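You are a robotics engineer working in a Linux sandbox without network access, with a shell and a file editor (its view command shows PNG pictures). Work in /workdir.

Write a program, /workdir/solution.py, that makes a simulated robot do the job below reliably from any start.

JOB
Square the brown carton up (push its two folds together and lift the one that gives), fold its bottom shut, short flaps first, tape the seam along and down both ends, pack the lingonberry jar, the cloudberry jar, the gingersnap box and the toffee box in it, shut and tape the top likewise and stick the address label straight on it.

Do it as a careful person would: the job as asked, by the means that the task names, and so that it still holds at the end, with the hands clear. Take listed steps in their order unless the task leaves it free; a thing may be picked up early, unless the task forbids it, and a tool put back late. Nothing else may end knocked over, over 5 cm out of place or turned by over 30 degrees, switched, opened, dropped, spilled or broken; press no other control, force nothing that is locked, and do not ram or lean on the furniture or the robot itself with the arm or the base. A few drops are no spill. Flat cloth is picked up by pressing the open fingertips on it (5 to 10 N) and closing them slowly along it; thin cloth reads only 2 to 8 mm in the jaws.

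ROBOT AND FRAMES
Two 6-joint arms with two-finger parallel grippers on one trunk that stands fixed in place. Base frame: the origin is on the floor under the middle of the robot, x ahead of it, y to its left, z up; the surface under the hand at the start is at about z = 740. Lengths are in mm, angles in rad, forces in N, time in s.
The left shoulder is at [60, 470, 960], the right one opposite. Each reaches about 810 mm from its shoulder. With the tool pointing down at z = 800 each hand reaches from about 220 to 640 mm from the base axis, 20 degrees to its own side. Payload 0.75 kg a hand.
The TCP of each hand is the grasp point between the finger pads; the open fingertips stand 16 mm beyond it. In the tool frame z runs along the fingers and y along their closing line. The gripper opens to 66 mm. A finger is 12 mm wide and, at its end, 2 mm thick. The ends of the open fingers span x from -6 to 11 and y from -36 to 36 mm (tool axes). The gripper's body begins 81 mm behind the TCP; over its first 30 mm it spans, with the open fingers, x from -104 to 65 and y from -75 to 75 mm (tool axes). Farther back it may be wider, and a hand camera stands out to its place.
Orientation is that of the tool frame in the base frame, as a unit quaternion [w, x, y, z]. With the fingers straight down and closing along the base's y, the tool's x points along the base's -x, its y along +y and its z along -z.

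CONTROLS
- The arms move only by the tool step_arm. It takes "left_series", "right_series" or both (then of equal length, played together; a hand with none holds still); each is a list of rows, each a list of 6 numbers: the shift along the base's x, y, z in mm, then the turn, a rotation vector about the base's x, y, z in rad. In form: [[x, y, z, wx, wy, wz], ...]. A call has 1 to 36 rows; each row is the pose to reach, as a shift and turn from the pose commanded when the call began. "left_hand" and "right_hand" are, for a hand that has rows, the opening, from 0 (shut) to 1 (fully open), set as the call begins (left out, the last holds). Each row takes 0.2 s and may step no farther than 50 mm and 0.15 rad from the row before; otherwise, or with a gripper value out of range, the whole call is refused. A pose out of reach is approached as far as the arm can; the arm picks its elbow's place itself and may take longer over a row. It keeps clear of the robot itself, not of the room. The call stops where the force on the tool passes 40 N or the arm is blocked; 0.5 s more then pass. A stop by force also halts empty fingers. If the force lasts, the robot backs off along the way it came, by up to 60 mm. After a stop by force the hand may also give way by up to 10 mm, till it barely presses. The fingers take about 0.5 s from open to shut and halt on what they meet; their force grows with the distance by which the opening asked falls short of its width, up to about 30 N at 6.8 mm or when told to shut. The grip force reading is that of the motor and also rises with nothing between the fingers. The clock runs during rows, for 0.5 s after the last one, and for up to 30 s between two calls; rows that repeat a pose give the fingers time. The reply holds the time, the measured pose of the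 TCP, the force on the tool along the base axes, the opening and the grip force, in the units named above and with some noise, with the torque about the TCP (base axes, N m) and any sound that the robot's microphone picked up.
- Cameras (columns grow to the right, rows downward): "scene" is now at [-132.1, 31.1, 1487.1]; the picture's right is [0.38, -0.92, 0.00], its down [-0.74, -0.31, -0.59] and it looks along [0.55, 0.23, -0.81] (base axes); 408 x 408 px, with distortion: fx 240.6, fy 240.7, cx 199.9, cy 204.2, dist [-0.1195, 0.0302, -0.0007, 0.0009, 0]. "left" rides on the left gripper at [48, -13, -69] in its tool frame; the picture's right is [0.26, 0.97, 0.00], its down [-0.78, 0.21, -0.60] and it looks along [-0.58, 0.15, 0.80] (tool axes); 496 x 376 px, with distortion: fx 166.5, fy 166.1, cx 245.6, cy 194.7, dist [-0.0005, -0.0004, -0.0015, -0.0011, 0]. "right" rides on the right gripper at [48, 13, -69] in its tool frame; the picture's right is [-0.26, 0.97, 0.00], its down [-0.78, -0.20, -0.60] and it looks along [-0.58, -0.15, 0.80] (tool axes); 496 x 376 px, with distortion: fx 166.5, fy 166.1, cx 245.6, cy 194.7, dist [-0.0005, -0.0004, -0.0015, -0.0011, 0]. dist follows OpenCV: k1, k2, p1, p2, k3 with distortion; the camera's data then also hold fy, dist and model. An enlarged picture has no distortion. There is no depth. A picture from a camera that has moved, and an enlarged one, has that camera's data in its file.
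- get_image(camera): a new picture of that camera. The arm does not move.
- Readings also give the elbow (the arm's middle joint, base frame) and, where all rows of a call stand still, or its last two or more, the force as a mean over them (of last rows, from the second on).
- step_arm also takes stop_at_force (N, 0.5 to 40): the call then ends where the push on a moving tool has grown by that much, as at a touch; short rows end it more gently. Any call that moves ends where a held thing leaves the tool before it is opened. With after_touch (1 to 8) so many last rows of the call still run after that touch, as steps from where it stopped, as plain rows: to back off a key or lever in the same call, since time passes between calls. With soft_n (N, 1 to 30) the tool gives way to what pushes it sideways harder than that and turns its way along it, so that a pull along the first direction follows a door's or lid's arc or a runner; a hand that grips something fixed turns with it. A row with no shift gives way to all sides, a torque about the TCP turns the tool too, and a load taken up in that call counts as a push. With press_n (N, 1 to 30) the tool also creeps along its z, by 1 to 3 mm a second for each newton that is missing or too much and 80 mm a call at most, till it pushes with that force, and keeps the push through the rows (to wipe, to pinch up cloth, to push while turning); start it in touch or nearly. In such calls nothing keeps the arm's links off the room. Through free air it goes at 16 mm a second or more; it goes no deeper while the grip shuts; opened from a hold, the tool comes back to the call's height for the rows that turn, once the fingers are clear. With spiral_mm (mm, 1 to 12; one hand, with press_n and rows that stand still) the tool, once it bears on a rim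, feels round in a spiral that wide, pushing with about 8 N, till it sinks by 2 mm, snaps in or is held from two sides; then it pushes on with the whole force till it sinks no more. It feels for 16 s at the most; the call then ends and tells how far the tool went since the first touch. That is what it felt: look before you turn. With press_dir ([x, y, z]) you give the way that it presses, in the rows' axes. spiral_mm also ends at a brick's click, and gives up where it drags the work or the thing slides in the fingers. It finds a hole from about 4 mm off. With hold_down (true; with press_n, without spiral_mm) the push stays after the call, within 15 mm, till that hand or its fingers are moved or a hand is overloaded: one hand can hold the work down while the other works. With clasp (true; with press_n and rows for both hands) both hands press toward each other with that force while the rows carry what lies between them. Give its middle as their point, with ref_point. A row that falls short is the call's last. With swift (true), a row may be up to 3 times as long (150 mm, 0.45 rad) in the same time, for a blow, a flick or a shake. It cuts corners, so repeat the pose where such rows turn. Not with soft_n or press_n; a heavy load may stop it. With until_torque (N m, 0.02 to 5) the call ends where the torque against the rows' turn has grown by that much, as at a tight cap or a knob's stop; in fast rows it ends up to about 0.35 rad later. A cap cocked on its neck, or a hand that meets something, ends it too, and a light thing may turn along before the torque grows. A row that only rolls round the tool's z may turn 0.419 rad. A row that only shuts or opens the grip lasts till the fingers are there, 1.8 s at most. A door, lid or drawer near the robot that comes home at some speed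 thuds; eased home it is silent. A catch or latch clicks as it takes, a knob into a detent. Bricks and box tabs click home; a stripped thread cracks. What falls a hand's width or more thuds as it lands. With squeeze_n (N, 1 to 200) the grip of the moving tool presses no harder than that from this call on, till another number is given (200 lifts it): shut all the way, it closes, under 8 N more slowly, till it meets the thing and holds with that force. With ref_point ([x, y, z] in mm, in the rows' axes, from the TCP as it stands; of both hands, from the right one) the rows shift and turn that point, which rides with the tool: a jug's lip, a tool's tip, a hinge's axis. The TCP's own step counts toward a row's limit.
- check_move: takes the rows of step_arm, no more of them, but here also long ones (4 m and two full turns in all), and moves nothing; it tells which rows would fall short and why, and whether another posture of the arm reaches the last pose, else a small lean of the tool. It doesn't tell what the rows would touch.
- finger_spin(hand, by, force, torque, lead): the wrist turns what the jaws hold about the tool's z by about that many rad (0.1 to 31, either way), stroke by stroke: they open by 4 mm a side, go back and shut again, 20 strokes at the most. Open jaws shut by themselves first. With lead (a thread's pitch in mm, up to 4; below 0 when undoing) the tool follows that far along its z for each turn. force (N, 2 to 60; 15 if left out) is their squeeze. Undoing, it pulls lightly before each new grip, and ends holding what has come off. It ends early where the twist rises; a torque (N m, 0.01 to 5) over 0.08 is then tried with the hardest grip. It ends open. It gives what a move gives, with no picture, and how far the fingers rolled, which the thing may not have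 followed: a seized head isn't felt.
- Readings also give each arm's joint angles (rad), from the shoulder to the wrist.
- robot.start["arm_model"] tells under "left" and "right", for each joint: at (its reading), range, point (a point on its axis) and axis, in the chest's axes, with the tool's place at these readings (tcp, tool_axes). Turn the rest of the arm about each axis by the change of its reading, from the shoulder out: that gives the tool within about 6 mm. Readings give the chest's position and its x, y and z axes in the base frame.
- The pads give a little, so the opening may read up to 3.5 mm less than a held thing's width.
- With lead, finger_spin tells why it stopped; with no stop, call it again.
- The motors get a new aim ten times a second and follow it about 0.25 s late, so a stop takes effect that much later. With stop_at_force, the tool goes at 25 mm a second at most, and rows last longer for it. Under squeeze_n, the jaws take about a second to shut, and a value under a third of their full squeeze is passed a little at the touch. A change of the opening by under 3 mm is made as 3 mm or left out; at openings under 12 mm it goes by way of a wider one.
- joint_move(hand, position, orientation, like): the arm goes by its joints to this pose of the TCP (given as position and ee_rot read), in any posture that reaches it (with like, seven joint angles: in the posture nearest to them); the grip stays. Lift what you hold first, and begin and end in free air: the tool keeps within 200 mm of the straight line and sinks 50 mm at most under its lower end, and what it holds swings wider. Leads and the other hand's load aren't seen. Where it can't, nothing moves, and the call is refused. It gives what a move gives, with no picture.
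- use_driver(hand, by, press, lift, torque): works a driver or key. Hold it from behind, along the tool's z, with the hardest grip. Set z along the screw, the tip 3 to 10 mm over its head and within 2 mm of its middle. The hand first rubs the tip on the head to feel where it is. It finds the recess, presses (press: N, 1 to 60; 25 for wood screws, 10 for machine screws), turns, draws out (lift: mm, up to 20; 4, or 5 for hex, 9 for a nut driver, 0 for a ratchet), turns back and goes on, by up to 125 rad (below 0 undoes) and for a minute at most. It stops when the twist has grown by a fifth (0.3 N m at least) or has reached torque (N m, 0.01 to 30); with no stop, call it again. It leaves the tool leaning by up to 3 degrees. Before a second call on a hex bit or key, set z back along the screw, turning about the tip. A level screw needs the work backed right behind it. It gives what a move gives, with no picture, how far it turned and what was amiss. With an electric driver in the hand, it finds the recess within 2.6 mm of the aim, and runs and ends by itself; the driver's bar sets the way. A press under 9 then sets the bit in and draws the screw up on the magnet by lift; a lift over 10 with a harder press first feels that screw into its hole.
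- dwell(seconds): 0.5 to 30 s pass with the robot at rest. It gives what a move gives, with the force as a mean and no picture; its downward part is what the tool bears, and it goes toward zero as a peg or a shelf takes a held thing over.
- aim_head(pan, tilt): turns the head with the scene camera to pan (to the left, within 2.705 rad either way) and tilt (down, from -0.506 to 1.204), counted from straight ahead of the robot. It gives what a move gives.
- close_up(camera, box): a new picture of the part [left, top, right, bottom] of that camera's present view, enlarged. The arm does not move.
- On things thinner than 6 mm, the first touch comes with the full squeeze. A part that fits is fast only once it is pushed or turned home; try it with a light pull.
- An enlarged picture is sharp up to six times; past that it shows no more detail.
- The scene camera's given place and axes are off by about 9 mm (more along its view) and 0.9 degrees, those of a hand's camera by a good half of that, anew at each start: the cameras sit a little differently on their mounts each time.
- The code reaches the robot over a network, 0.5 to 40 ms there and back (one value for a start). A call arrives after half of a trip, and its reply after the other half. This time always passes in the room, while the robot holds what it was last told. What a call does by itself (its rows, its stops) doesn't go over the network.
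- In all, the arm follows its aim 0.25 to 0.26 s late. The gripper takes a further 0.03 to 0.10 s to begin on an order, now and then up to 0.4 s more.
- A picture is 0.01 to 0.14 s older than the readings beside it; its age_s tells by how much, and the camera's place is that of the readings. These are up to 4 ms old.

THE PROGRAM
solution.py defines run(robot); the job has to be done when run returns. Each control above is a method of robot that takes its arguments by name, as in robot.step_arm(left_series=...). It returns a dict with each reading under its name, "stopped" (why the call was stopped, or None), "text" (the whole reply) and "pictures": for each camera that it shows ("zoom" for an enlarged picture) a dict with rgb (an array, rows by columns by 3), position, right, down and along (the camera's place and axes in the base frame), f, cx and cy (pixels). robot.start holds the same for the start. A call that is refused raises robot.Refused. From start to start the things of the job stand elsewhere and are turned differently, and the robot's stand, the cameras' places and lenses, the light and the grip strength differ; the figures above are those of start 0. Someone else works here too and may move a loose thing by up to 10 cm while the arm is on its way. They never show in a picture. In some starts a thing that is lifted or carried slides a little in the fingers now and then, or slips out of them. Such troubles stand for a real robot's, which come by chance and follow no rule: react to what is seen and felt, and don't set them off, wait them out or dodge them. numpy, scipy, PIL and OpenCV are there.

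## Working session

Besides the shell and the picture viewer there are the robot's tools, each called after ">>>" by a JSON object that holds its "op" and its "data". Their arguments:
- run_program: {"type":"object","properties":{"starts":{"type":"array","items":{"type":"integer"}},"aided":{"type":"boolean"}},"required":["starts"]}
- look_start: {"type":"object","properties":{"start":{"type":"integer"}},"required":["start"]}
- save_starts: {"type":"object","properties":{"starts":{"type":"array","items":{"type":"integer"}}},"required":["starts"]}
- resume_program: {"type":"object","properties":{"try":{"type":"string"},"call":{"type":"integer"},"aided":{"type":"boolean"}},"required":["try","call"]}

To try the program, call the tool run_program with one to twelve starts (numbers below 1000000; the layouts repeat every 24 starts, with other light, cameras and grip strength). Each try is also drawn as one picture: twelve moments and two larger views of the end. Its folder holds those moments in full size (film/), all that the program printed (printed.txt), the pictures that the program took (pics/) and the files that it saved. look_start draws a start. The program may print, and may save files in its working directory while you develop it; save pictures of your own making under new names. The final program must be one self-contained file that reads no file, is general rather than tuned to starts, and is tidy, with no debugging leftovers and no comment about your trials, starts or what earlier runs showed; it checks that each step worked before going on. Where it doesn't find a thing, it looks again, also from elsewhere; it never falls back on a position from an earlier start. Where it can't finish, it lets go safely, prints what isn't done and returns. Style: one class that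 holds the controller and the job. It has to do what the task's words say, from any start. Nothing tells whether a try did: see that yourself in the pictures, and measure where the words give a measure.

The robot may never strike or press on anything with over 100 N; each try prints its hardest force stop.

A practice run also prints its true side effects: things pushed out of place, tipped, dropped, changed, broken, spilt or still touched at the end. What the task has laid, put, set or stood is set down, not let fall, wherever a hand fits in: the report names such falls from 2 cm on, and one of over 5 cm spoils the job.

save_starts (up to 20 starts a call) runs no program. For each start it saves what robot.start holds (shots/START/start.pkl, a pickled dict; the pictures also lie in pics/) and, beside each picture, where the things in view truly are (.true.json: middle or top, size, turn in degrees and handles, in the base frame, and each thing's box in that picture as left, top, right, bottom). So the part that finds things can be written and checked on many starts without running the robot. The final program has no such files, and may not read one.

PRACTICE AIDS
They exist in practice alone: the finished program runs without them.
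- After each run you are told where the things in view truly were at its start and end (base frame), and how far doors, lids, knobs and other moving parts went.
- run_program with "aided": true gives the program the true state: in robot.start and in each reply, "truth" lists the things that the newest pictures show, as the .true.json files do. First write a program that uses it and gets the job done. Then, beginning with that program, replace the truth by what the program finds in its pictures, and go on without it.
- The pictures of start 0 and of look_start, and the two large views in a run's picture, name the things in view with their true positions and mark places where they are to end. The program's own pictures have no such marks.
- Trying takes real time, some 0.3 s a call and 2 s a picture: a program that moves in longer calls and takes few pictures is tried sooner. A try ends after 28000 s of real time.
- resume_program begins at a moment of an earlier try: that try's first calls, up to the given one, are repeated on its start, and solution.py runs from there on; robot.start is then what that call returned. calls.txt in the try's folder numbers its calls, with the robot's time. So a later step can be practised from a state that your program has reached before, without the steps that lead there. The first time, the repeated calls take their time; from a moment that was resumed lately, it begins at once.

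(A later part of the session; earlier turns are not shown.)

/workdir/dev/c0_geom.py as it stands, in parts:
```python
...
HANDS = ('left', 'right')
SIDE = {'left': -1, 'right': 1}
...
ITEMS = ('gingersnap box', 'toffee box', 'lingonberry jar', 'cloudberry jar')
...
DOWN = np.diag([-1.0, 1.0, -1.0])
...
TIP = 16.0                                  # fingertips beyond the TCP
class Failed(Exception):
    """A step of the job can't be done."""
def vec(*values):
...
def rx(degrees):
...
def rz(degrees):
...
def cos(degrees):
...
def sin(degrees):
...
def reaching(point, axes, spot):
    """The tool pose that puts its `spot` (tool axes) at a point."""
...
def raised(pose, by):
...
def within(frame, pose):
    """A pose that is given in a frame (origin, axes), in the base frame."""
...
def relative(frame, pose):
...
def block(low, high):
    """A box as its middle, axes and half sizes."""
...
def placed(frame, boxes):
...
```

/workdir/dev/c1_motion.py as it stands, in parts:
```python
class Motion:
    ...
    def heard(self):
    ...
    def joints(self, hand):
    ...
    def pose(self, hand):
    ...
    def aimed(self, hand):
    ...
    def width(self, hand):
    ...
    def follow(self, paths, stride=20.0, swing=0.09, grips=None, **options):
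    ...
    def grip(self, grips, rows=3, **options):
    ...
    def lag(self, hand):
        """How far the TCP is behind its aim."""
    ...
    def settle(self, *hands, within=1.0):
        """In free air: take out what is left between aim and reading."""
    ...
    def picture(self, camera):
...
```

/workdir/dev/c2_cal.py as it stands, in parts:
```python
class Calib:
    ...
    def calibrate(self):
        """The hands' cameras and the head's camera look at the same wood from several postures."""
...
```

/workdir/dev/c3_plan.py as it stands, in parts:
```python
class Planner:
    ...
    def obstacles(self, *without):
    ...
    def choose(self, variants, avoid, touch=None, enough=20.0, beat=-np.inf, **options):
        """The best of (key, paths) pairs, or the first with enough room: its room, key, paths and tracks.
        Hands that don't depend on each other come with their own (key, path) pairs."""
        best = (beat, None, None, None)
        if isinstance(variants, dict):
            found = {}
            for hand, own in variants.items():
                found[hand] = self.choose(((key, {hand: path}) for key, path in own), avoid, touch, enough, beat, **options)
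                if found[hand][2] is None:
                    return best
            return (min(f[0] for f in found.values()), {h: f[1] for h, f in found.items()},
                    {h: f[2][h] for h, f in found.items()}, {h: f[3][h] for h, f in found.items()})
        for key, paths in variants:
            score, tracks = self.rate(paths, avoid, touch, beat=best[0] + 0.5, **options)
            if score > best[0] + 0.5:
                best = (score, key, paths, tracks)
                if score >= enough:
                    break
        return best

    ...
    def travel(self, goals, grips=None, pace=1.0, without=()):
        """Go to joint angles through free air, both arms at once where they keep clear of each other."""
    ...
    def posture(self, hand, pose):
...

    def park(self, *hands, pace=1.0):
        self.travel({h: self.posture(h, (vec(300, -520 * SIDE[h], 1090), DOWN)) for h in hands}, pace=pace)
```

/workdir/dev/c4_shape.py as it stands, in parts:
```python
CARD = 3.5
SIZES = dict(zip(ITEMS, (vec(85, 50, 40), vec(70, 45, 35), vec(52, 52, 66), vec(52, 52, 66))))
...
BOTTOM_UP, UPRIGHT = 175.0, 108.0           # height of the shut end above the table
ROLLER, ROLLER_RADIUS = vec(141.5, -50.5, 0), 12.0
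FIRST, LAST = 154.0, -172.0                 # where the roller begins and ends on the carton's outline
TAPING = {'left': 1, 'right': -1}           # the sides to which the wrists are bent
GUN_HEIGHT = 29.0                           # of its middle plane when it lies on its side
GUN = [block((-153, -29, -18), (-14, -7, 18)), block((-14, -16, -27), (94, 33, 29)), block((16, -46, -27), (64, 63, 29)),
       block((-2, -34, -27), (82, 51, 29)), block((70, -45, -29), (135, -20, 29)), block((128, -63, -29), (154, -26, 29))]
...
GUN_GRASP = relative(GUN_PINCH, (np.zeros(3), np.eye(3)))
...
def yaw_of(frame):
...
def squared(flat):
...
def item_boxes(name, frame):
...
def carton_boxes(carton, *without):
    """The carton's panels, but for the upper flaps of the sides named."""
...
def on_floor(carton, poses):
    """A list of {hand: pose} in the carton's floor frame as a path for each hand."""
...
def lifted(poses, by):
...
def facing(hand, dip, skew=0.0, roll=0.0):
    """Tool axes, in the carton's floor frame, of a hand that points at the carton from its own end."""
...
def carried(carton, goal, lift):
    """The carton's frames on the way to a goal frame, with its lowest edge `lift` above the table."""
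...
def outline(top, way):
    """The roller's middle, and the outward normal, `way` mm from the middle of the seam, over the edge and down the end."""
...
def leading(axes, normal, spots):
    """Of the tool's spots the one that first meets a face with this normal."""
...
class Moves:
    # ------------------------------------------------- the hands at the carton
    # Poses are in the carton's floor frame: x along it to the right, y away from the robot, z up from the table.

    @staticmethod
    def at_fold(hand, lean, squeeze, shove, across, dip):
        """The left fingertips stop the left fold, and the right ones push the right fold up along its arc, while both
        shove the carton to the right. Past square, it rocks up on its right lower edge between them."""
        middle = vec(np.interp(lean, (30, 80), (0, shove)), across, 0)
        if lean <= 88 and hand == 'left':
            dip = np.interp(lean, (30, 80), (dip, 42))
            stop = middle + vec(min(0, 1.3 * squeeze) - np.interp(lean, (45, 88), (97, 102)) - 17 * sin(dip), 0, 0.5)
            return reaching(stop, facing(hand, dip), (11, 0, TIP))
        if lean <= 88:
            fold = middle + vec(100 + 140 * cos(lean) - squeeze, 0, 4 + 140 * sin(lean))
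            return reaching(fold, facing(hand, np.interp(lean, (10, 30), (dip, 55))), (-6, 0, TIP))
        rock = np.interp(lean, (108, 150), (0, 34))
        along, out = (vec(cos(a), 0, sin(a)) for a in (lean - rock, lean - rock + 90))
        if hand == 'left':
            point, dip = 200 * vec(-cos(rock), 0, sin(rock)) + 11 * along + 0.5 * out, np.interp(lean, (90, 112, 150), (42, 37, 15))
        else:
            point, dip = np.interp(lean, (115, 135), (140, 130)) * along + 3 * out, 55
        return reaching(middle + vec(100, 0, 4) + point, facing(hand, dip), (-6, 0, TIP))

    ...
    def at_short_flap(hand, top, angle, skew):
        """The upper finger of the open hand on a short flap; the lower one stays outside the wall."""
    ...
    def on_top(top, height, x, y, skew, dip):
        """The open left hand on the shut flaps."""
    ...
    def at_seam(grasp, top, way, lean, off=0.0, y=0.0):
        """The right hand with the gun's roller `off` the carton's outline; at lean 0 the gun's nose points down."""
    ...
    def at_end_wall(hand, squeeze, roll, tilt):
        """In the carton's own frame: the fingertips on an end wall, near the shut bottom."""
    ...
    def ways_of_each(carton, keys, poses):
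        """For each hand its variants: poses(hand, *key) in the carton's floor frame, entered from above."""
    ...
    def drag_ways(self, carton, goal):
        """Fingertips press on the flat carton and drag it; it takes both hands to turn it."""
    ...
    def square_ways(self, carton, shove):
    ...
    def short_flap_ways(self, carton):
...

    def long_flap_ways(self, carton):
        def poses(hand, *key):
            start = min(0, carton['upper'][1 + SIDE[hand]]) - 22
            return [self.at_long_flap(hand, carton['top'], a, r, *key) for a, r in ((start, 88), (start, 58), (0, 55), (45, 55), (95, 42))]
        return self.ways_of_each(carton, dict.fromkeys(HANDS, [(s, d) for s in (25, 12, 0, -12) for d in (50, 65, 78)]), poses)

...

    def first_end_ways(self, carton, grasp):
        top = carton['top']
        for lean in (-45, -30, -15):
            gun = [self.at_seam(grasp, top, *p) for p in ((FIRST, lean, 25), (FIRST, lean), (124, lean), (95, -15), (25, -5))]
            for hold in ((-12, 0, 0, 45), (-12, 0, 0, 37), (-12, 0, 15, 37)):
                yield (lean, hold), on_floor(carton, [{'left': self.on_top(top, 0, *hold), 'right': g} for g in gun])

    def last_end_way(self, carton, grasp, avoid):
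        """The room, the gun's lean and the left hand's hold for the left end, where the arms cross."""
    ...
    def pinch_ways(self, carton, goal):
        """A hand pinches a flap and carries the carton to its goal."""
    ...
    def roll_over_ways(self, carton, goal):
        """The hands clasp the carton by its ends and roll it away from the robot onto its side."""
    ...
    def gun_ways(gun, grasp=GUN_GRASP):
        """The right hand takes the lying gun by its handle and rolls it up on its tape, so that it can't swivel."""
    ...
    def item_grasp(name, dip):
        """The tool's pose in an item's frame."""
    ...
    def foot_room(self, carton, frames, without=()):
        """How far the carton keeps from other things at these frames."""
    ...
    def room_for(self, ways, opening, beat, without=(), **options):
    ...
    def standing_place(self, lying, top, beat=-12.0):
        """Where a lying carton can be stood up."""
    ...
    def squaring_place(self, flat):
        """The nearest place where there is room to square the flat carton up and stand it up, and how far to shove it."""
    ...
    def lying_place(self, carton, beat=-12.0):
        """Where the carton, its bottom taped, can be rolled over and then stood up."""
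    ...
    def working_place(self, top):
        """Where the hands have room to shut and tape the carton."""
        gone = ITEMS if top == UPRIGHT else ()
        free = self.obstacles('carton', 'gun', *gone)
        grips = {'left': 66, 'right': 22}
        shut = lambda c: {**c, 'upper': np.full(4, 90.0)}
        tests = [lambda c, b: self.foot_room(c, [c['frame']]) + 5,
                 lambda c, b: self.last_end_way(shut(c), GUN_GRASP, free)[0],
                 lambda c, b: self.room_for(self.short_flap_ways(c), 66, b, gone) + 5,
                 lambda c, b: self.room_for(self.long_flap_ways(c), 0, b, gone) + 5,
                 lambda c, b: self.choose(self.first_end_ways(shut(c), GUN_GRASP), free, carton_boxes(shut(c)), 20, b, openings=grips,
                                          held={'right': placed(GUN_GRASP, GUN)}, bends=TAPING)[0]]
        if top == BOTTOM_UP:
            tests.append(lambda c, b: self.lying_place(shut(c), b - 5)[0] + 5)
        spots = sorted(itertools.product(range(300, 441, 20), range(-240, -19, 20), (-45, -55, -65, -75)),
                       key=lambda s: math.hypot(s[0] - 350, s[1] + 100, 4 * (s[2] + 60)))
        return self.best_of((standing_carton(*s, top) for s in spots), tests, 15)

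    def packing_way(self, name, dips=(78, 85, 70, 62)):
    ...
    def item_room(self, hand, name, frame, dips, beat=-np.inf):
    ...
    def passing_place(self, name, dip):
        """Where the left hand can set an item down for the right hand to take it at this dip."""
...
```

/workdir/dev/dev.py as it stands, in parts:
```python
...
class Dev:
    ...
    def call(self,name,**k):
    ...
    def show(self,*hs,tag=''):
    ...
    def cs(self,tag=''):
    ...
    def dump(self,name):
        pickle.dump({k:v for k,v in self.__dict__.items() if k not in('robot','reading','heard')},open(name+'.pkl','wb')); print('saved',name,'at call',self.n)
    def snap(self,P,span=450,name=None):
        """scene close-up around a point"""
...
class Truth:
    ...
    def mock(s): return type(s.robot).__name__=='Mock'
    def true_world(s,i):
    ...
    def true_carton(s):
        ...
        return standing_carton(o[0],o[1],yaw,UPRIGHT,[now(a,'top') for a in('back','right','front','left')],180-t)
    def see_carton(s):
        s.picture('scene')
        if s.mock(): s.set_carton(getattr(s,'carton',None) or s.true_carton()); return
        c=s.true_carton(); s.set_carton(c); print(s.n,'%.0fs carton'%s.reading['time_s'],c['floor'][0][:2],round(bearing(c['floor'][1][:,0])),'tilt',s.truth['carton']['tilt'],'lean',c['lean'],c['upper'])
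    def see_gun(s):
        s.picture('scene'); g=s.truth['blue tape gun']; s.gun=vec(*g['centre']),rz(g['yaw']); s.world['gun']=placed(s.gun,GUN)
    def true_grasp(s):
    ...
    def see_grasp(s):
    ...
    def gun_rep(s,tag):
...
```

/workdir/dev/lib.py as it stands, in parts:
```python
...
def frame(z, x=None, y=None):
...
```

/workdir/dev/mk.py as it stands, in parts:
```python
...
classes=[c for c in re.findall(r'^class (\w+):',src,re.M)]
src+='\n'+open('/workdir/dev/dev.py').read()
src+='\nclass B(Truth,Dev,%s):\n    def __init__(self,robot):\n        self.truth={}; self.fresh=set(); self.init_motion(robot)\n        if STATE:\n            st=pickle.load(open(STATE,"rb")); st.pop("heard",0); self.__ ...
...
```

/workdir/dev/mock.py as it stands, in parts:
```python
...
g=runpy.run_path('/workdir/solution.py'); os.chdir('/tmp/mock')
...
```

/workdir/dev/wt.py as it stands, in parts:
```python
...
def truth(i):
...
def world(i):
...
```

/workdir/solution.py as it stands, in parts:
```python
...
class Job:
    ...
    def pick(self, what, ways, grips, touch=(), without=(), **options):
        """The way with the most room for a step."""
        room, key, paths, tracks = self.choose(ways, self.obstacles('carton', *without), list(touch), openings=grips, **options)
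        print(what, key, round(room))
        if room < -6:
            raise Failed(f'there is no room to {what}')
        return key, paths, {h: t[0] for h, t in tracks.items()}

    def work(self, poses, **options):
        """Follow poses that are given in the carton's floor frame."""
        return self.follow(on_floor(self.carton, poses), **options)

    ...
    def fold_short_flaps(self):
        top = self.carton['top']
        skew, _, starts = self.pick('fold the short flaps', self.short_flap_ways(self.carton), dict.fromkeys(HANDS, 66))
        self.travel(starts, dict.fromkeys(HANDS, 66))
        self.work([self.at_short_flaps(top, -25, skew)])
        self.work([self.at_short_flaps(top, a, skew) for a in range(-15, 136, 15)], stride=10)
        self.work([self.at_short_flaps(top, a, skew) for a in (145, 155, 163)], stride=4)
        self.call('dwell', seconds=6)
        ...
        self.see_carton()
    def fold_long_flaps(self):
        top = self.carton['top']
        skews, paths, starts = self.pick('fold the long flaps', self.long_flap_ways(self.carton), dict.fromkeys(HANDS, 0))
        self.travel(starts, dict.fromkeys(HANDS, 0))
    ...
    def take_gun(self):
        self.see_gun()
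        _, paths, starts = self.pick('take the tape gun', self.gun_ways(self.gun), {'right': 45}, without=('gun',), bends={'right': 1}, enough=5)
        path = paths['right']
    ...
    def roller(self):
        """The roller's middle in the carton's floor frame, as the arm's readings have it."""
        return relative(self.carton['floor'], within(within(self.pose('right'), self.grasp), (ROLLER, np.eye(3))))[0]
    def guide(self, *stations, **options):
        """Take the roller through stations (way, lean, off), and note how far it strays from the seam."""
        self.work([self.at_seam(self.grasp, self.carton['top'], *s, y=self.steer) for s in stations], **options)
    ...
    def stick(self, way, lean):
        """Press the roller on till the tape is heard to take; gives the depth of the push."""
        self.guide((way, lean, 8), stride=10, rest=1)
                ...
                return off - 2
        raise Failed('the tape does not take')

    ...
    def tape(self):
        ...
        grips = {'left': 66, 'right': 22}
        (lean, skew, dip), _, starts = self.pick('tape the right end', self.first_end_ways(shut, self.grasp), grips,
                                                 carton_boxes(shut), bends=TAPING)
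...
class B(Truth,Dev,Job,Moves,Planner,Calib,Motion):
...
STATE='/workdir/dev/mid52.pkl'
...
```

```bash
cd /workdir/dev; python3 - <<'E'
import re
s=open('c4_shape.py').read()
old=s[s.index("    @staticmethod\n    def at_long_flap"):s.index("    @staticmethod\n    def on_top")]
new='''    @staticmethod
    def at_long_flap(hand, top, angle, radius, side, skew, dip, inside=False):
        """The shut hand on the near flap (side -1) or on the far one."""
        axes = facing(hand, dip, skew * side * SIDE[hand])
        normal = vec(0, side * cos(angle), sin(angle))
        point = vec(SIDE[hand] * np.interp(angle, (45, 80), (0, 8)), side * (70 - radius * sin(angle)), top - CARD + radius * cos(angle))
        corners = [(x, y, TIP) for x in (-6, 11) for y in (-3, 3)]
        if inside:
            return reaching(point, axes, leading(axes, -normal, corners))
        return reaching(point + CARD * normal, axes, leading(axes, normal, corners))

'''
s=s.replace(old,new)
old=s[s.index("    def long_flap_ways"):s.index("    def first_end_ways")]
new='''    def long_flap_ways(self, carton, splay=False):
        """Each hand takes one long flap, to fold it in or to bend it out of the way."""
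        def poses(hand, side, *key):
            start = min(0, carton['upper'][1 + side]) - 22
            arc = [(a, 55) for a in (20, -30, -70, -110)] if splay else [(start, 88), (start, 58), (0, 55), (45, 55), (95, 42)]
            return [self.at_long_flap(hand, carton['top'], *station, side, *key, splay) for station in arc]
        return tuple(self.ways_of_each(carton, {h: [(way * SIDE[h], s, d) for d in (50, 60) for s in (25, 12, 0, -12)] for h in HANDS}, poses)
                     for way in (1, -1))

'''
s=s.replace(old,new)
s=s.replace('''        if top == BOTTOM_UP:
            tests.append(lambda c, b: self.lying_place(shut(c), b - 5)[0] + 5)
''','''        if top == BOTTOM_UP:
            tests.append(lambda c, b: self.lying_place(shut(c), b - 5)[0] + 5)
        else:
            tests += [lambda c, b: self.room_for(self.long_flap_ways(c, True), 0, b - 5) + 5,
                      lambda c, b: self.room_for(self.long_flap_ways({**c, 'upper': SPLAYED}), 0, b - 5, gone) + 5]
''')
s=s.replace("TAPING = {","SPLAYED = vec(-58, 0, -58, 0)                # where the flaps rest while the carton is packed\nTAPING = {")
open('c4_shape.py','w').write(s)
s=open('c3_plan.py').read()
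old=s[s.index("        best = (beat, None, None, None)\n        if isinstance"):s.index("        for key, paths in variants:\n            score, tracks")]
new='''        best = (beat, None, None, None)
        if isinstance(variants, tuple):
            for group in variants:
                if best[0] < enough:
                    best = max(best, self.choose(group, avoid, touch, enough, best[0], **options), key=lambda b: b[0])
            return best
        if isinstance(variants, dict):
            found = {}
            for hand, own in variants.items():
                found[hand] = self.choose(((key, {hand: path}) for key, path in own), avoid, touch, enough, beat, **options)
                if found[hand][2] is None:
                    return best
            variants = [({h: f[1] for h, f in found.items()}, {h: f[2][h] for h, f in found.items()})]
'''
s=s.replace(old,new).replace('''Hands that don't depend on each other come with their own (key, path) pairs."""''','''Hands that don't depend on each other come with their own (key, path) pairs; a tuple holds groups of variants."""''')
open('c3_plan.py','w').write(s)
E
cat > c5_job.py <<'E'


class Job:
    # ----------------------------------------------------------------- steps

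    def set_carton(self, carton):
        self.carton = carton
        self.world['carton'] = carton_boxes(carton)

    def pick(self, what, ways, grips, touch=(), without=(), **options):
        """The way with the most room for a step: its key, its paths and the postures in which it begins."""
        grips = grips if isinstance(grips, dict) else dict.fromkeys(HANDS, grips)
        room, key, paths, tracks = self.choose(ways, self.obstacles('carton', *without), list(touch), openings=grips, **options)
        print(what, key, round(room))
        if room < -8:
            raise Failed(f'there is no room to {what}')
        return key, paths, {h: t[0] for h, t in tracks.items()}

    def begin(self, starts, opening):
        """Bring hands to where a step begins; a hand that has no part in it waits aside."""
        self.park(*[h for h in HANDS if h not in starts])
        self.travel(starts, dict.fromkeys(starts, opening))

    def work(self, poses, **options):
        """Follow poses that are given in the carton's floor frame."""
        return self.follow(on_floor(self.carton, poses), **options)

    def rise(self, hands, by, **options):
        return self.follow({h: [raised(self.aimed(h), by)] for h in hands}, **{'stride': 12, **options})

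    def drag(self, goal):
        _, paths, starts = self.pick('drag the carton', self.drag_ways(self.carton, goal), 66)
        self.begin(starts, 66)
        pressed = {h: [raised(pose, 3 * SIDE[h] - 11) for pose in path[1:]] for h, path in paths.items()}
        self.follow({h: [raised(path[1], 15)] for h, path in paths.items()})
        self.follow(pressed, stride=7)
        self.rise(paths, 65)
        self.set_carton(goal)
        self.park(*paths)
        self.see_carton()

    def square_up(self):
        room, (place, shove) = self.squaring_place(self.carton)
        print('squaring place', round(room), place['floor'][0], yaw_of(place['floor']), shove)
        if place is not self.carton:
            self.drag(place)
        keys, _, starts = self.pick('square the carton up', self.square_ways(self.carton, shove), 66)

        def at(*stations):
            return [{h: self.at_fold(h, lean, squeeze, shove, *keys[h]) for h in HANDS} for lean, squeeze in stations]

        self.begin(starts, 66)
        self.work([lifted(at((2, -10))[0], 12)])
        self.settle(*HANDS)
        self.work(at((2, -10), (2, 12)), stride=5)
        self.work(at((10, 18), (20, 12), (35, 7), (48, 4), (60, 2), (70, 2), (80, 2), (88, 0)), stride=6)
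        self.probe('upright')
        self.work(at(*[(lean, 0) for lean in (95, 102, 110, 120, 130, 140, 148)]), stride=6)
        self.probe('over')
        self.work(at(*[(lean, 0) for lean in (135, 120, 105, 89)]), stride=8)
        self.work([{h: (p + vec(SIDE[h] * 14, 0, 6), r) for h, (p, r) in at((88, 0))[0].items()}])
        shoved = within(self.carton['floor'], (vec(shove, 0, 0), np.eye(3)))
        home = squared(self.carton)
        self.set_carton(squared({'floor': shoved}))
        self.park('left')
        if shove:
            p, r = at((88, 0))[0]['right']
            self.work([{'right': (p + vec(x, 0, z), r)} for x, z in ((14, -60), (-shove, -60), (14 - shove, -60), (20 - shove, 10))], stride=10)
            self.set_carton(home)
        self.park('right')
        self.see_carton()

    def carry(self, goal):
        _, paths, starts = self.pick('carry the carton', self.pinch_ways(self.carton, goal), 30)
        (hand, path), = paths.items()
        self.begin(starts, 30)
        self.settle(hand)
        self.follow({hand: path[1:2]}, stride=8)
        self.grip({hand: 0})
        self.follow({hand: path[2:-2]}, stride=15)
        self.follow({hand: path[-2:-1]}, stride=4)
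        self.grip({hand: 30})
        self.follow({hand: path[-1:]}, stride=12)
        self.set_carton(goal)
        self.park(hand)
        self.see_carton()

    def stand_up(self, top):
        room, goal = self.working_place(top)
        print('working place', round(room), goal['floor'][0], yaw_of(goal['floor']))
        if min(self.foot_room(self.carton, carried(self.carton, goal['frame'], 12)[1:]),
               self.room_for(self.pinch_ways(self.carton, goal), 30, 0)) < 6:
            self.carry(self.standing_place(self.carton, top)[1])
        self.carry(goal)

    def fold_short_flaps(self):
        top = self.carton['top']
        keys, _, starts = self.pick('fold the short flaps', self.short_flap_ways(self.carton), 66)

        def at(*angles):
            return [{h: self.at_short_flap(h, top, a, *keys[h]) for h in HANDS} for a in angles]

        self.begin(starts, 66)
        self.work(at(-25))
        self.work(at(*range(-15, 121, 15)), stride=10)
        self.work(at(135, 145, 155, 163) if top == BOTTOM_UP else at(130, 138), stride=4)
        self.call('dwell', seconds=6)
        self.work(at(125, 105, 80, 50), stride=12)
        self.rise(HANDS, 50)
        self.carton['upper'][[1, 3]] = 90
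        self.see_carton()

    def fold_long_flaps(self):
        top = self.carton['top']
        keys, paths, starts = self.pick('fold the long flaps', self.long_flap_ways(self.carton), 0)

        def at(*stations):
            return [{h: self.at_long_flap(h, top, *station, *keys[h]) for h in HANDS} for station in stations]

        self.begin(starts, 0)
        self.follow({h: p[1:3] for h, p in paths.items()}, stride=12)
        self.work(at(*[(a, 55) for a in (-55, -40, -20, -5, 10, 25, 45) if a > max(self.carton['upper'][[0, 2]]) - 15],
                     (60, 50), (75, 45), (90, 42), (95, 42)), stride=8)
        self.call('dwell', seconds=5)
        self.work(at((70, 45), (45, 50), (30, 55)), stride=12)
        self.rise(HANDS, 50)
        self.carton['upper'][[0, 2]] = 50
        self.set_carton(self.carton)
        self.park(*HANDS)
        self.see_carton()

    def splay(self):
        top = self.carton['top']
        keys, _, starts = self.pick('bend the long flaps out', self.long_flap_ways(self.carton, True), 0)

        def at(*angles):
            return [{h: self.at_long_flap(h, top, a, 55, *keys[h], True) for h in HANDS} for a in angles]

        self.begin(starts, 0)
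        self.work(at(20, *range(0, -111, -22)), stride=8)
        self.call('dwell', seconds=4)
        self.work(at(-85, -60, -35), stride=10)
        self.rise(HANDS, 60)
        self.set_carton({**self.carton, 'upper': SPLAYED.copy()})
        self.park(*HANDS)
        self.see_carton()

    def take_gun(self):
        self.see_gun()
        _, paths, starts = self.pick('take the tape gun', self.gun_ways(self.gun), 45, without=('gun',), bends={'right': 1}, enough=5)
        path = paths['right']
        self.begin(starts, 45)
        self.follow({'right': [raised(path[1], 35)]})
        self.settle('right')
        self.follow({'right': path[1:2]}, stride=10)
        self.grip({'right': 0}, 5)
        del self.world['gun']
        self.follow({'right': path[2:-1]}, stride=10, swing=0.06)
        self.grasp, self.held['right'] = GUN_GRASP, placed(GUN_GRASP, GUN)
        self.opening['right'] = 22
        self.follow({'right': path[-1:]}, stride=12)

    def put_gun_back(self):
        self.see_grasp()
        grasp, held = self.grasp, self.held['right']
        self.grasp, self.held['right'] = None, []
        ways = ((key, {'right': paths['right'][::-1]}) for key, paths in self.gun_ways(self.gun, grasp))
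        _, paths, starts = self.pick('put the tape gun back', ways, 45, bends={'right': 1}, enough=5)
        self.grasp, self.held['right'] = grasp, held
        path = paths['right']
        self.travel(starts, pace=0.6)
        self.see_grasp()
        self.follow({'right': path[1:2]}, stride=10)
        self.grasp, self.held['right'] = None, []
        self.follow({'right': path[2:-1]}, stride=8, swing=0.06)
        self.grip({'right': 45}, 4)
        self.follow({'right': path[-1:]}, stride=12)
        self.world['gun'] = placed(self.gun, GUN)
        self.park('right')
        self.see_gun()

    def roller(self):
        """The roller's middle in the carton's floor frame, as the arm's readings have it."""
        return relative(self.carton['floor'], within(within(self.pose('right'), self.grasp), (ROLLER, np.eye(3))))[0]

    def guide(self, *stations, **options):
        """Take the roller through stations (way, lean, off), and note how far it strays from the seam."""
        self.work([{'right': self.at_seam(self.grasp, self.carton['top'], *s, y=self.steer)} for s in stations], **options)
        self.steer = np.clip(self.steer - 0.8 * self.roller()[1], -16, 16)

    def stick(self, way, lean):
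        """Press the roller on till the tape is heard to take; gives the depth of the push."""
        self.guide((way, lean, 8), stride=10, rest=1)
        middle, normal = outline(self.carton['top'], way)
        for off in np.arange(0, -30, -3):
            self.guide((way, lean, off), stride=3, rest=1)
            push = (self.roller() - middle) @ normal - off
            print('   stick', off, round(push, 1), self.heard())
            if 'rip' in self.heard() or push > 16:
                return off - 2
        raise Failed('the tape does not take')

    def hold_down(self, hold, clear):
        top = self.carton['top']
        above = within(self.carton['floor'], self.on_top(top, clear + 20, *hold))
        self.travel({'left': self.posture('left', above)}, {'left': 66})
        self.work([{'left': self.on_top(top, z, *hold)} for z in (clear, -24)], stride=9)

    def let_go(self):
        self.rise(['left'], 50, stride=9)
        self.set_carton({**self.carton, 'upper': np.full(4, 90.0)})
        self.park('left')

    def tape(self):
        shut = {**self.carton, 'upper': np.full(4, 90.0)}
        (lean, hold), _, starts = self.pick('tape the right end', self.first_end_ways(shut, self.grasp), {'left': 66, 'right': 22},
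                                            carton_boxes(shut), bends=TAPING)
        self.travel({'right': starts['right']}, pace=0.6)
        self.hold_down(hold, 45)
        self.see_carton()
        self.see_grasp()
        self.steer = 0.0
        off = self.stick(FIRST, lean); self.gun_rep('stuck')
        self.guide((122, lean, off), stride=6); self.gun_rep('wall')
        self.guide((122, lean, 12), (110, 0.7 * lean, 18), (90, -15, 18), stride=8)
        off = self.stick(90, -15); self.gun_rep('top')
        for way in (60, 25):
            self.guide((way, -5, off), stride=8)
        self.gun_rep('way')
        self.let_go()
        for way in (-15, -55, -98):
            self.guide((way, 15, off), stride=8)
        self.gun_rep('way')
        self.see_carton()
        room, lean, hold = self.last_end_way(self.carton, self.grasp, self.obstacles('carton'))
        print('last end', room, lean, hold)
        self.steer = 0.0
        self.guide((-98, 20, 11), (-111, 35, 12), (-125, lean, 12), (LAST + 12, lean, 12), stride=7); self.gun_rep('hover')
        self.hold_down(hold, 10); self.dump('held%d' % self.carton['top'])
        off = self.stick(LAST + 12, lean); self.gun_rep('stuck')
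        self.guide((LAST, lean, off), stride=6); self.gun_rep('down')
        self.guide((LAST, lean, 16), stride=5)
        self.let_go()
        self.rise(['right'], 150, stride=10); self.gun_rep('up')

    def shut_end(self):
        self.fold_short_flaps()
        self.fold_long_flaps(); self.dump('folded%d' % self.carton['top'])
        self.take_gun()
        self.tape(); self.dump('taped%d' % self.carton['top'])
        self.put_gun_back()
        self.see_carton()

    def roll_over(self):
        room, goal = self.lying_place(self.carton)
        keys, paths, starts = self.pick('turn the carton over', self.roll_over_ways(self.carton, goal), 26)
        self.begin(starts, 26)
        self.follow({h: p[1:2] for h, p in paths.items()})
        self.settle(*HANDS)
        frames = carried(self.carton, (goal['frame'][0], goal['frame'][1] @ rx(180)), 10)
        clasped = {h: [within(f, self.at_end_wall(h, 7, *keys[h])) for f in frames] for h in HANDS}
        self.follow({h: p[:1] for h, p in clasped.items()}, stride=4, rest=1); self.probe('clasp')
        self.follow({h: p[1:-1] for h, p in clasped.items()}, stride=8, swing=0.06); self.probe('rolled')
        self.follow({h: p[-1:] for h, p in clasped.items()}, stride=3); self.probe('down')
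        self.follow({h: p[-2:] for h, p in paths.items()}, stride=6)
        self.set_carton(goal)
        self.park(*HANDS)
        self.see_carton()

    def take_item(self, hand, name, dips):
        """Gives the dip at which the hand holds it."""
        room, dip, paths, tracks = self.item_room(hand, name, self.items[name], dips)
        print('take', name, hand, dip, round(room))
        above, on = paths[hand]
        self.begin({hand: tracks[hand][0]}, min(66, SIZES[name][1] + 16))
        self.follow({hand: [raised(on, 35)]})
        self.settle(hand)
        self.follow({hand: [on]}, stride=8)
        self.grip({hand: 0}, 6, squeeze_n=20 if 'jar' in name else 9)
        self.opening[hand] = SIZES[name][1]
        del self.world[name]
        self.follow({hand: [above]}, stride=10); self.show(hand)
        self.held[hand] = placed(relative(self.item_grasp(name, dip), (np.zeros(3), np.eye(3))), [block(-SIZES[name] / 2, SIZES[name] / 2)])
        return dip

    def set_item(self, hand, name, frame, path, start):
        self.travel({hand: start}, pace=0.8)
        self.follow({hand: path[1:-1] + [raised(path[-1], 12)]}, stride=12)
        self.settle(hand)
        self.follow({hand: path[-1:]}, stride=4); self.probe('set'); self.show(hand)
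        self.grip({hand: SIZES[name][1] + 10}, 4, squeeze_n=200)
        self.held[hand] = []
        self.follow({hand: path[-2::-1]}, stride=10)
        self.items[name] = frame[0], rz(yaw_of(frame))
        self.world[name] = item_boxes(name, self.items[name])

    def pack(self):
        for name in ITEMS:
            self.see_items()
            room, (dip, frame), paths, tracks = self.packing_way(name)
            print('pack', name, dip, round(room))
            if self.item_room('right', name, self.items[name], [dip])[0] < 5:
                room, place, dips = self.passing_place(name, dip)
                print('pass', round(room), place[0], yaw_of(place), dips)
                dips = [self.item_room('left', name, place, dips)[1]]
                self.take_item('left', name, dips)
                _, _, way, track = self.item_room('left', name, place, dips)
                self.set_item('left', name, place, way['left'], track['left'][0])
                self.park('left')
                self.see_items()
            self.take_item('right', name, [dip])
            self.set_item('right', name, frame, paths['right'], tracks['right'][0])
            self.park('right')
            self.see_carton(); self.see_items(name)
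E
python3 - <<'E'
s=open('/workdir/dev/dev.py').read()
s=s.replace('''    def see_carton(s):
        s.picture('scene')
''','''    def record(s,tag,P,span=430):
        z=s.snap(P,span,tag); s.picture('scene') if 0 else 0
        if not s.mock(): pickle.dump(dict(tag=tag,view=z,truth={k:dict(v) for k,v in s.truth.items()},fresh=set(s.fresh),prior=getattr(s,'carton',None),q={h:s.joints(h) for h in HANDS},open={h:s.width(h) for h in HANDS},grasp=s.grasp,world=dict(s.world)),open('d%03d_%s.pkl'%(s.n,tag),'wb'))
    def probe(s,tag):
        s.picture('scene'); s.record(tag,s.carton['frame'][0]); s.cs(tag); print('    lag',s.lag('left'),s.lag('right'))
    def see_items(s,name=None):
        s.picture('scene')
        if s.mock(): return
        for k in ITEMS:
            if k in s.fresh: t=s.truth[k]; s.items[k]=vec(*t['centre']),rz(t['yaw']); s.world[k]=item_boxes(k,s.items[k])
        if name: print('   in carton',name,name in s.fresh,relative(s.carton['floor'],s.items[name])[0],round(yaw_of(relative(s.carton['floor'],s.items[name]))),s.truth[name]['tilt'])
    def see_carton(s):
        s.picture('scene')
''')
s=s.replace("c=s.true_carton(); s.set_carton(c); print(","fr=set(s.fresh); c=s.true_carton(); s.record('carton',c['frame'][0]); s.fresh=fr; s.set_carton(c); print(")
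s=s.replace("g=s.truth['blue tape gun']; s.gun=vec(*g['centre']),rz(g['yaw']); s.world['gun']=placed(s.gun,GUN)","g=s.truth['blue tape gun']; s.gun=vec(*g['centre']),rz(g['yaw']); s.world['gun']=placed(s.gun,GUN); print(s.n,'gun',g['centre'],g['yaw'],g['tilt'])")
s=s.replace("pickle.dump({k:v for k,v in self.__dict__.items() if k not in('robot','reading','heard')}","pickle.dump({k:v for k,v in self.__dict__.items() if k not in('robot','reading','heard','ties','log')}")
open('/workdir/dev/dev.py','w').write(s)
E
cat > f1.py <<'E'
def layout(b):
    c=b.truth['carton']['centre']
    return int(open('/workdir/dev/layout.txt').read())
def run(robot):
    b=B(robot)
    if not STATE:
        b.world={}; 
        if not b.mock(): b.calibrate()
        b.picture('scene'); b.true_world(LAYOUT); b.see_carton(); b.dump('cal')
    steps=[('sq',b.square_up),('st',lambda:b.stand_up(BOTTOM_UP)),('bot',b.shut_end),('roll',b.roll_over),('up',lambda:b.stand_up(UPRIGHT)),('splay',b.splay),('pack',b.pack),('top',b.shut_end)]
    names=[n for n,_ in steps]
    for n,f in steps[names.index(FROM):names.index(TO)+1]:
        t=time.process_time(); f(); b.dump(n); print('== %s done, cpu %.0f'%(n,time.process_time()-t))
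E
cat > go.sh <<'E'
#!/bin/bash
# go.sh exp.py layout from to [state]
(echo "LAYOUT=$2; FROM='$3'; TO='$4'"; cat /workdir/dev/$1) > /tmp/exp.py; cd /workdir/dev; python3 mk.py /tmp/exp.py $5
E
chmod +x go.sh; ./go.sh f1.py 8 sq top; OMP_NUM_THREADS=1 timeout 550 python3 mock.py 8 v | cut -c1-170 | grep -v "rip\|stick\|lag\| aim "
```

```text
saved cal at call 2
squaring place 9 [ 437.8 -134.1  740. ] -80.0 45
drag the carton {'left': (-40, 45, 50), 'right': (160, 70, 0)} 17
Traceback (most recent call last):
  File "/workdir/solution.py", line 1217, in drag
    self.begin(starts, 66)
    ~~~~~~~~~~^^^^^^^^^^^^
  File "/workdir/solution.py", line 1205, in begin
    self.park(*[h for h in HANDS if h not in starts])
    ~~~~~~~~~^^^^^^^^^^^^^^^^^^^^^^^^^^^^^^^^^^^^^^^^
  File "/workdir/solution.py", line 775, in park
    self.travel({h: self.posture(h, (vec(300, -520 * SIDE[h], 1090), DOWN)) for h in hands}, pace=pace)
    ~~~~~~~~~~~^^^^^^^^^^^^^^^^^^^^^^^^^^^^^^^^^^^^^^^^^^^^^^^^^^^^^^^^^^^^^^^^^^^^^^^^^^^^^^^^^^^^^^^^
  File "/workdir/solution.py", line 761, in travel
    if not self.play(tracks, grips):
           ~~~~~~~~~^^^^^^^^^^^^^^^
  File "/workdir/solution.py", line 389, in play
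    length = max(len(t) for t in tracks.values()) + rest
             ~~~^^^^^^^^^^^^^^^^^^^^^^^^^^^^^^^^^
ValueError: max() iterable argument is empty
```

```bash
cd /workdir/dev; python3 - <<'E'
s=open('c3_plan.py').read()
old=s[s.index("    def park("):]
new='''    def park(self, *hands, pace=1.0):
        goals = {h: self.posture(h, (vec(300, -520 * SIDE[h], 1090), DOWN)) for h in hands}
        goals = {h: q for h, q in goals.items() if np.abs(q - self.aim[h]).max() > 0.05}
        if goals:
            self.travel(goals, pace=pace)
'''
open('c3_plan.py','w').write(s.replace(old,new))
E
./go.sh f1.py 8 sq top; OMP_NUM_THREADS=1 timeout 550 python3 mock.py 8 v | cut -c1-170 | grep -v "rip\|stick\|lag\| aim "
```

```text
 w 0.0 0.0
271 set 516s ([442.0, -133.0, 742.0], -89.0, 0) baBF=0 baW=178 frBF=0 frTF=0 leBF=0 leTF=0 leW=2
take lingonberry jar right 85 8
291 set 547s ([442.0, -133.0, 742.0], -89.0, 0) baBF=0 baW=178 frBF=0 frTF=0 leBF=0 leTF=0 leW=2
pack cloudberry jar 85 0
pass 10 [260.  60. 773.] 0.0 [75, 60, 48]
take cloudberry jar left 75 36
313 set 576s ([442.0, -133.0, 742.0], -89.0, 0) baBF=0 baW=178 frBF=0 frTF=0 leBF=0 leTF=0 leW=2
take cloudberry jar right 85 8
333 set 607s ([442.0, -133.0, 742.0], -89.0, 0) baBF=0 baW=178 frBF=0 frTF=0 leBF=0 leTF=0 leW=2
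saved pack at call 338
== pack done, cpu 3
fold the short flaps {'left': (0,), 'right': (0,)} 0
fold the long flaps {'left': (-1, -12, 50), 'right': (1, -12, 50)} 19
saved folded108 at call 354
355 gun [427, -540, 769] -9 0
take the tape gun (6, -1) 7
tape the right end (-45, (-12, 0, 0, 45)) 24
372  grasp: roller [179.5  32.5  -4. ] turn [0. 0. 0.] q [  0.  27. 134. -36. -75.  56.] w 0.0
last end 13.775226112325498 48 (10, 35, -50, 55)
saved held108 at call 395
saved taped108 at call 405
406  grasp: roller [179.5  32.5  -4. ] turn [0. 0. 0.] q [  93.   20.   93.   74.  -64. -108.] w 0.0
put the tape gun back (6, -1) 7
410  grasp: roller [179.5  32.5  -4. ] turn [0. 0. 0.] q [-38.  20. 112.  50.  88. 129.] w 0.0
417 gun [427, -540, 769] -9 0
saved top at call 418
== top done, cpu 3
 mock ok, 796 sMOCK unreachable right [ 586.  -629.7 1219.3]
```

>>> {"op": "run_program", "data": {"starts": [8], "aided": true}}

```text
start 8: the program crashed; ended at 110 s after 66 calls; force stops 0; side effects: none; picture: runs/054_start8/film.png
truly, at the start (base frame, mm): brown carton middle [442.0, -133.0, 742.0], turned -89.0 degrees; lingonberry jar middle [321.0, 153.0, 781.0], turned 87.0 degrees; brown carton inside top [398.0, -134.0, 813.0], turned -89.0 degrees; cloudberry jar middle [327.0, 263.0, 781.0], turned 87.0 degrees; gingersnap box middle [408.0, 148.0, 768.0], turned 87.0 degrees; toffee box middle [414.0, 258.0, 765.0], turned 87.0 degrees; address label middle [518.0, 76.0, 815.0], turned -84.0 degrees; preserve board middle [366.0, 206.0, 744.0], turned 87.0 degrees; label feeder middle [544.0, 79.0, 777.0], turned -84.0 degrees; brown carton left bottom flap middle [360.0, -105.0, 748.0], turned to 0.0 degrees (shut 90.0, open 0.0); brown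 carton front bottom flap middle [356.0, -135.0, 742.0], turned to 0.0 degrees (shut 90.0, open 0.0); brown carton back bottom flap middle [359.0, -275.0, 751.0], turned to 0.0 degrees (shut 90.0, open 0.0); brown carton left wall middle [442.0, -103.0, 748.0], turned to 2.0 degrees (shut 90.0, open 0.0); brown carton back wall middle [445.0, -273.0, 751.0], turned to 178.0 degrees (shut 90.0, open 0.0); brown carton left top flap middle [524.0, -102.0, 748.0], turned to 0.0 degrees (shut 90.0, open 0.0); brown carton front top flap middle [529.0, -132.0, 742.0], turned to 0.0 degrees (shut 90.0, open 0.0)
truly, at the end (base frame, mm): brown carton middle [447.0, -177.0, 742.0], turned -81.0 degrees; lingonberry jar middle [321.0, 153.0, 781.0], turned 87.0 degrees; brown carton inside top [403.0, -184.0, 813.0], turned -81.0 degrees; cloudberry jar middle [327.0, 263.0, 781.0], turned 87.0 degrees; gingersnap box middle [408.0, 148.0, 768.0], turned 87.0 degrees; toffee box middle [414.0, 258.0, 765.0], turned 87.0 degrees; address label middle [518.0, 76.0, 815.0], turned -84.0 degrees; blue tape gun middle [427.0, -540.0, 769.0], turned -9.0 degrees; brown carton back bottom flap middle [384.0, -328.0, 751.0], turned to 0.0 degrees (shut 90.0, open 0.0); brown carton back wall middle [469.0, -315.0, 751.0], turned to 178.0 degrees (shut 90.0, open 0.0)
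truly, parts that move: brown carton left bottom flap turns from 90 (shut) to 0 (open) degrees: 0 at the start, 0 to 0 on the way, 0 at the end; brown carton front bottom flap turns from 90 (shut) to 0 (open) degrees: 0 at the start, 0 to 0.2 on the way, 0.2 at the end; brown carton back bottom flap turns from 90 (shut) to 0 (open) degrees: 0 at the start, 0 to 0 on the way, 0 at the end; brown carton left wall turns from 90 (shut) to 0 (open) degrees: 2 at the start, 2 to 2 on the way, 2 at the end; brown carton back wall turns from 90 (shut) to 0 (open) degrees: 178 at the start, 178 to 178 on the way, 178 at the end; brown carton left top flap turns from 90 (shut) to 0 (open) degrees: 0 at the start, 0 to 0 on the way, 0 at the end; brown carton front top flap turns from 90 (shut) to 0 (open) degrees: 0 at the start, 0 to 0.1 on the way, 0.1 at the end; brown carton right bottom flap turns from 90 (shut) to 0 (open) degrees: -0 at the start, -0 to 0.1 on the way, 0.1 at the end
ght 30
left 30
right 29
miss 0.510135207228771
39 46s carton [ 442. -133.] -89 tilt 0 lean 2.0 [0. 0. 0. 0.]
saved cal at call 39
squaring place 9 [ 437.8 -134.1  740. ] -80.0 45
drag the carton {'left': (-40, 45, 50), 'right': (160, 70, 0)} 17
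47 67s carton [ 440. -133.] -81 tilt 0 lean 2.0 [0. 0. 0. 0.]
square the carton up {'left': (-35, 62), 'right': (20, 68)} 9
56 upright 84s ([447.0, -176.0, 742.0], -81.0, 0) baBF=0 baTF=0 baW=178 frBF=0 frTF=0 leBF=0 leTF=0 leW=2
    lag [-1.4 -0.8 -0.3] [-0.   0.9  2.8]
59 over 90s ([447.0, -176.0, 742.0], -81.0, 0) baBF=0 baTF=0 baW=178 frBF=0 frTF=0 leBF=0 leTF=0 leW=2
    lag [-0.5  0.2  2.2] [0.3 1.5 1.4]
66 110s carton [ 447. -177.] -81 tilt 0 lean 2.0 [0. 0. 0. 0.]
saved sq at call 66
== sq done, cpu 1
working place 16 [ 340. -120.  740.] -65.0
Traceback (most recent call last):
  File "solution.py", line 1665, in run
    t=time.process_time(); f(); b.dump(n); print('== %s done, cpu %.0f'%(n,time.process_time()-t))
                           ~^^
  File "solution.py", line 1662, in <lambda>
    steps=[('sq',b.square_up),('st',lambda:b.stand_up(BOTTOM_UP)),('bot',b.shut_end),('roll',b.roll_over),('up',lambda:b.stand_up(UPRIGHT)),('splay',b.splay),('pack',b.pack),('top',b.shut_end)]
                                           ~~~~~~~~~~^^^^^^^^^^^
  File "solution.py", line 1280, in stand_up
    self.carry(self.standing_place(self.carton, top)[1])
    ~~~~~~~~~~^^^^^^^^^^^^^^^^^^^^^^^^^^^^^^^^^^^^^^^^^^
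  File "solution.py", line 1261, in carry
    _, paths, starts = self.pick('carry the carton', self.pinch_ways(self.carton, goal), 30)
                       ~~~~~~~~~^^^^^^^^^^^^^^^^^^^^^^^^^^^^^^^^^^^^^^^^^^^^^^^^^^^^^^^^^^^^
  File "solution.py", line 1200, in pick
    room, key, paths, tracks = self.choose(ways, self.obstacles('carton', *without), list(touch), openings=grips, **options)
                               ~~~~~~~~~~~^^^^^^^^^^^^^^^^^^^^^^^^^^^^^^^^^^^^^^^^^^^^^^^^^^^^^^^^^^^^^^^^^^^^^^^^^^^^^^^^^^
  File "solution.py", line 675, in choose
    for key, paths in variants:
                      ^^^^^^^^
  File "solution.py", line 1018, in pinch_ways
    frames = carried(carton, goal['frame'], 12)
                             ~~~~^^^^^^^^^
TypeError: 'NoneType' object is not subscriptable
```

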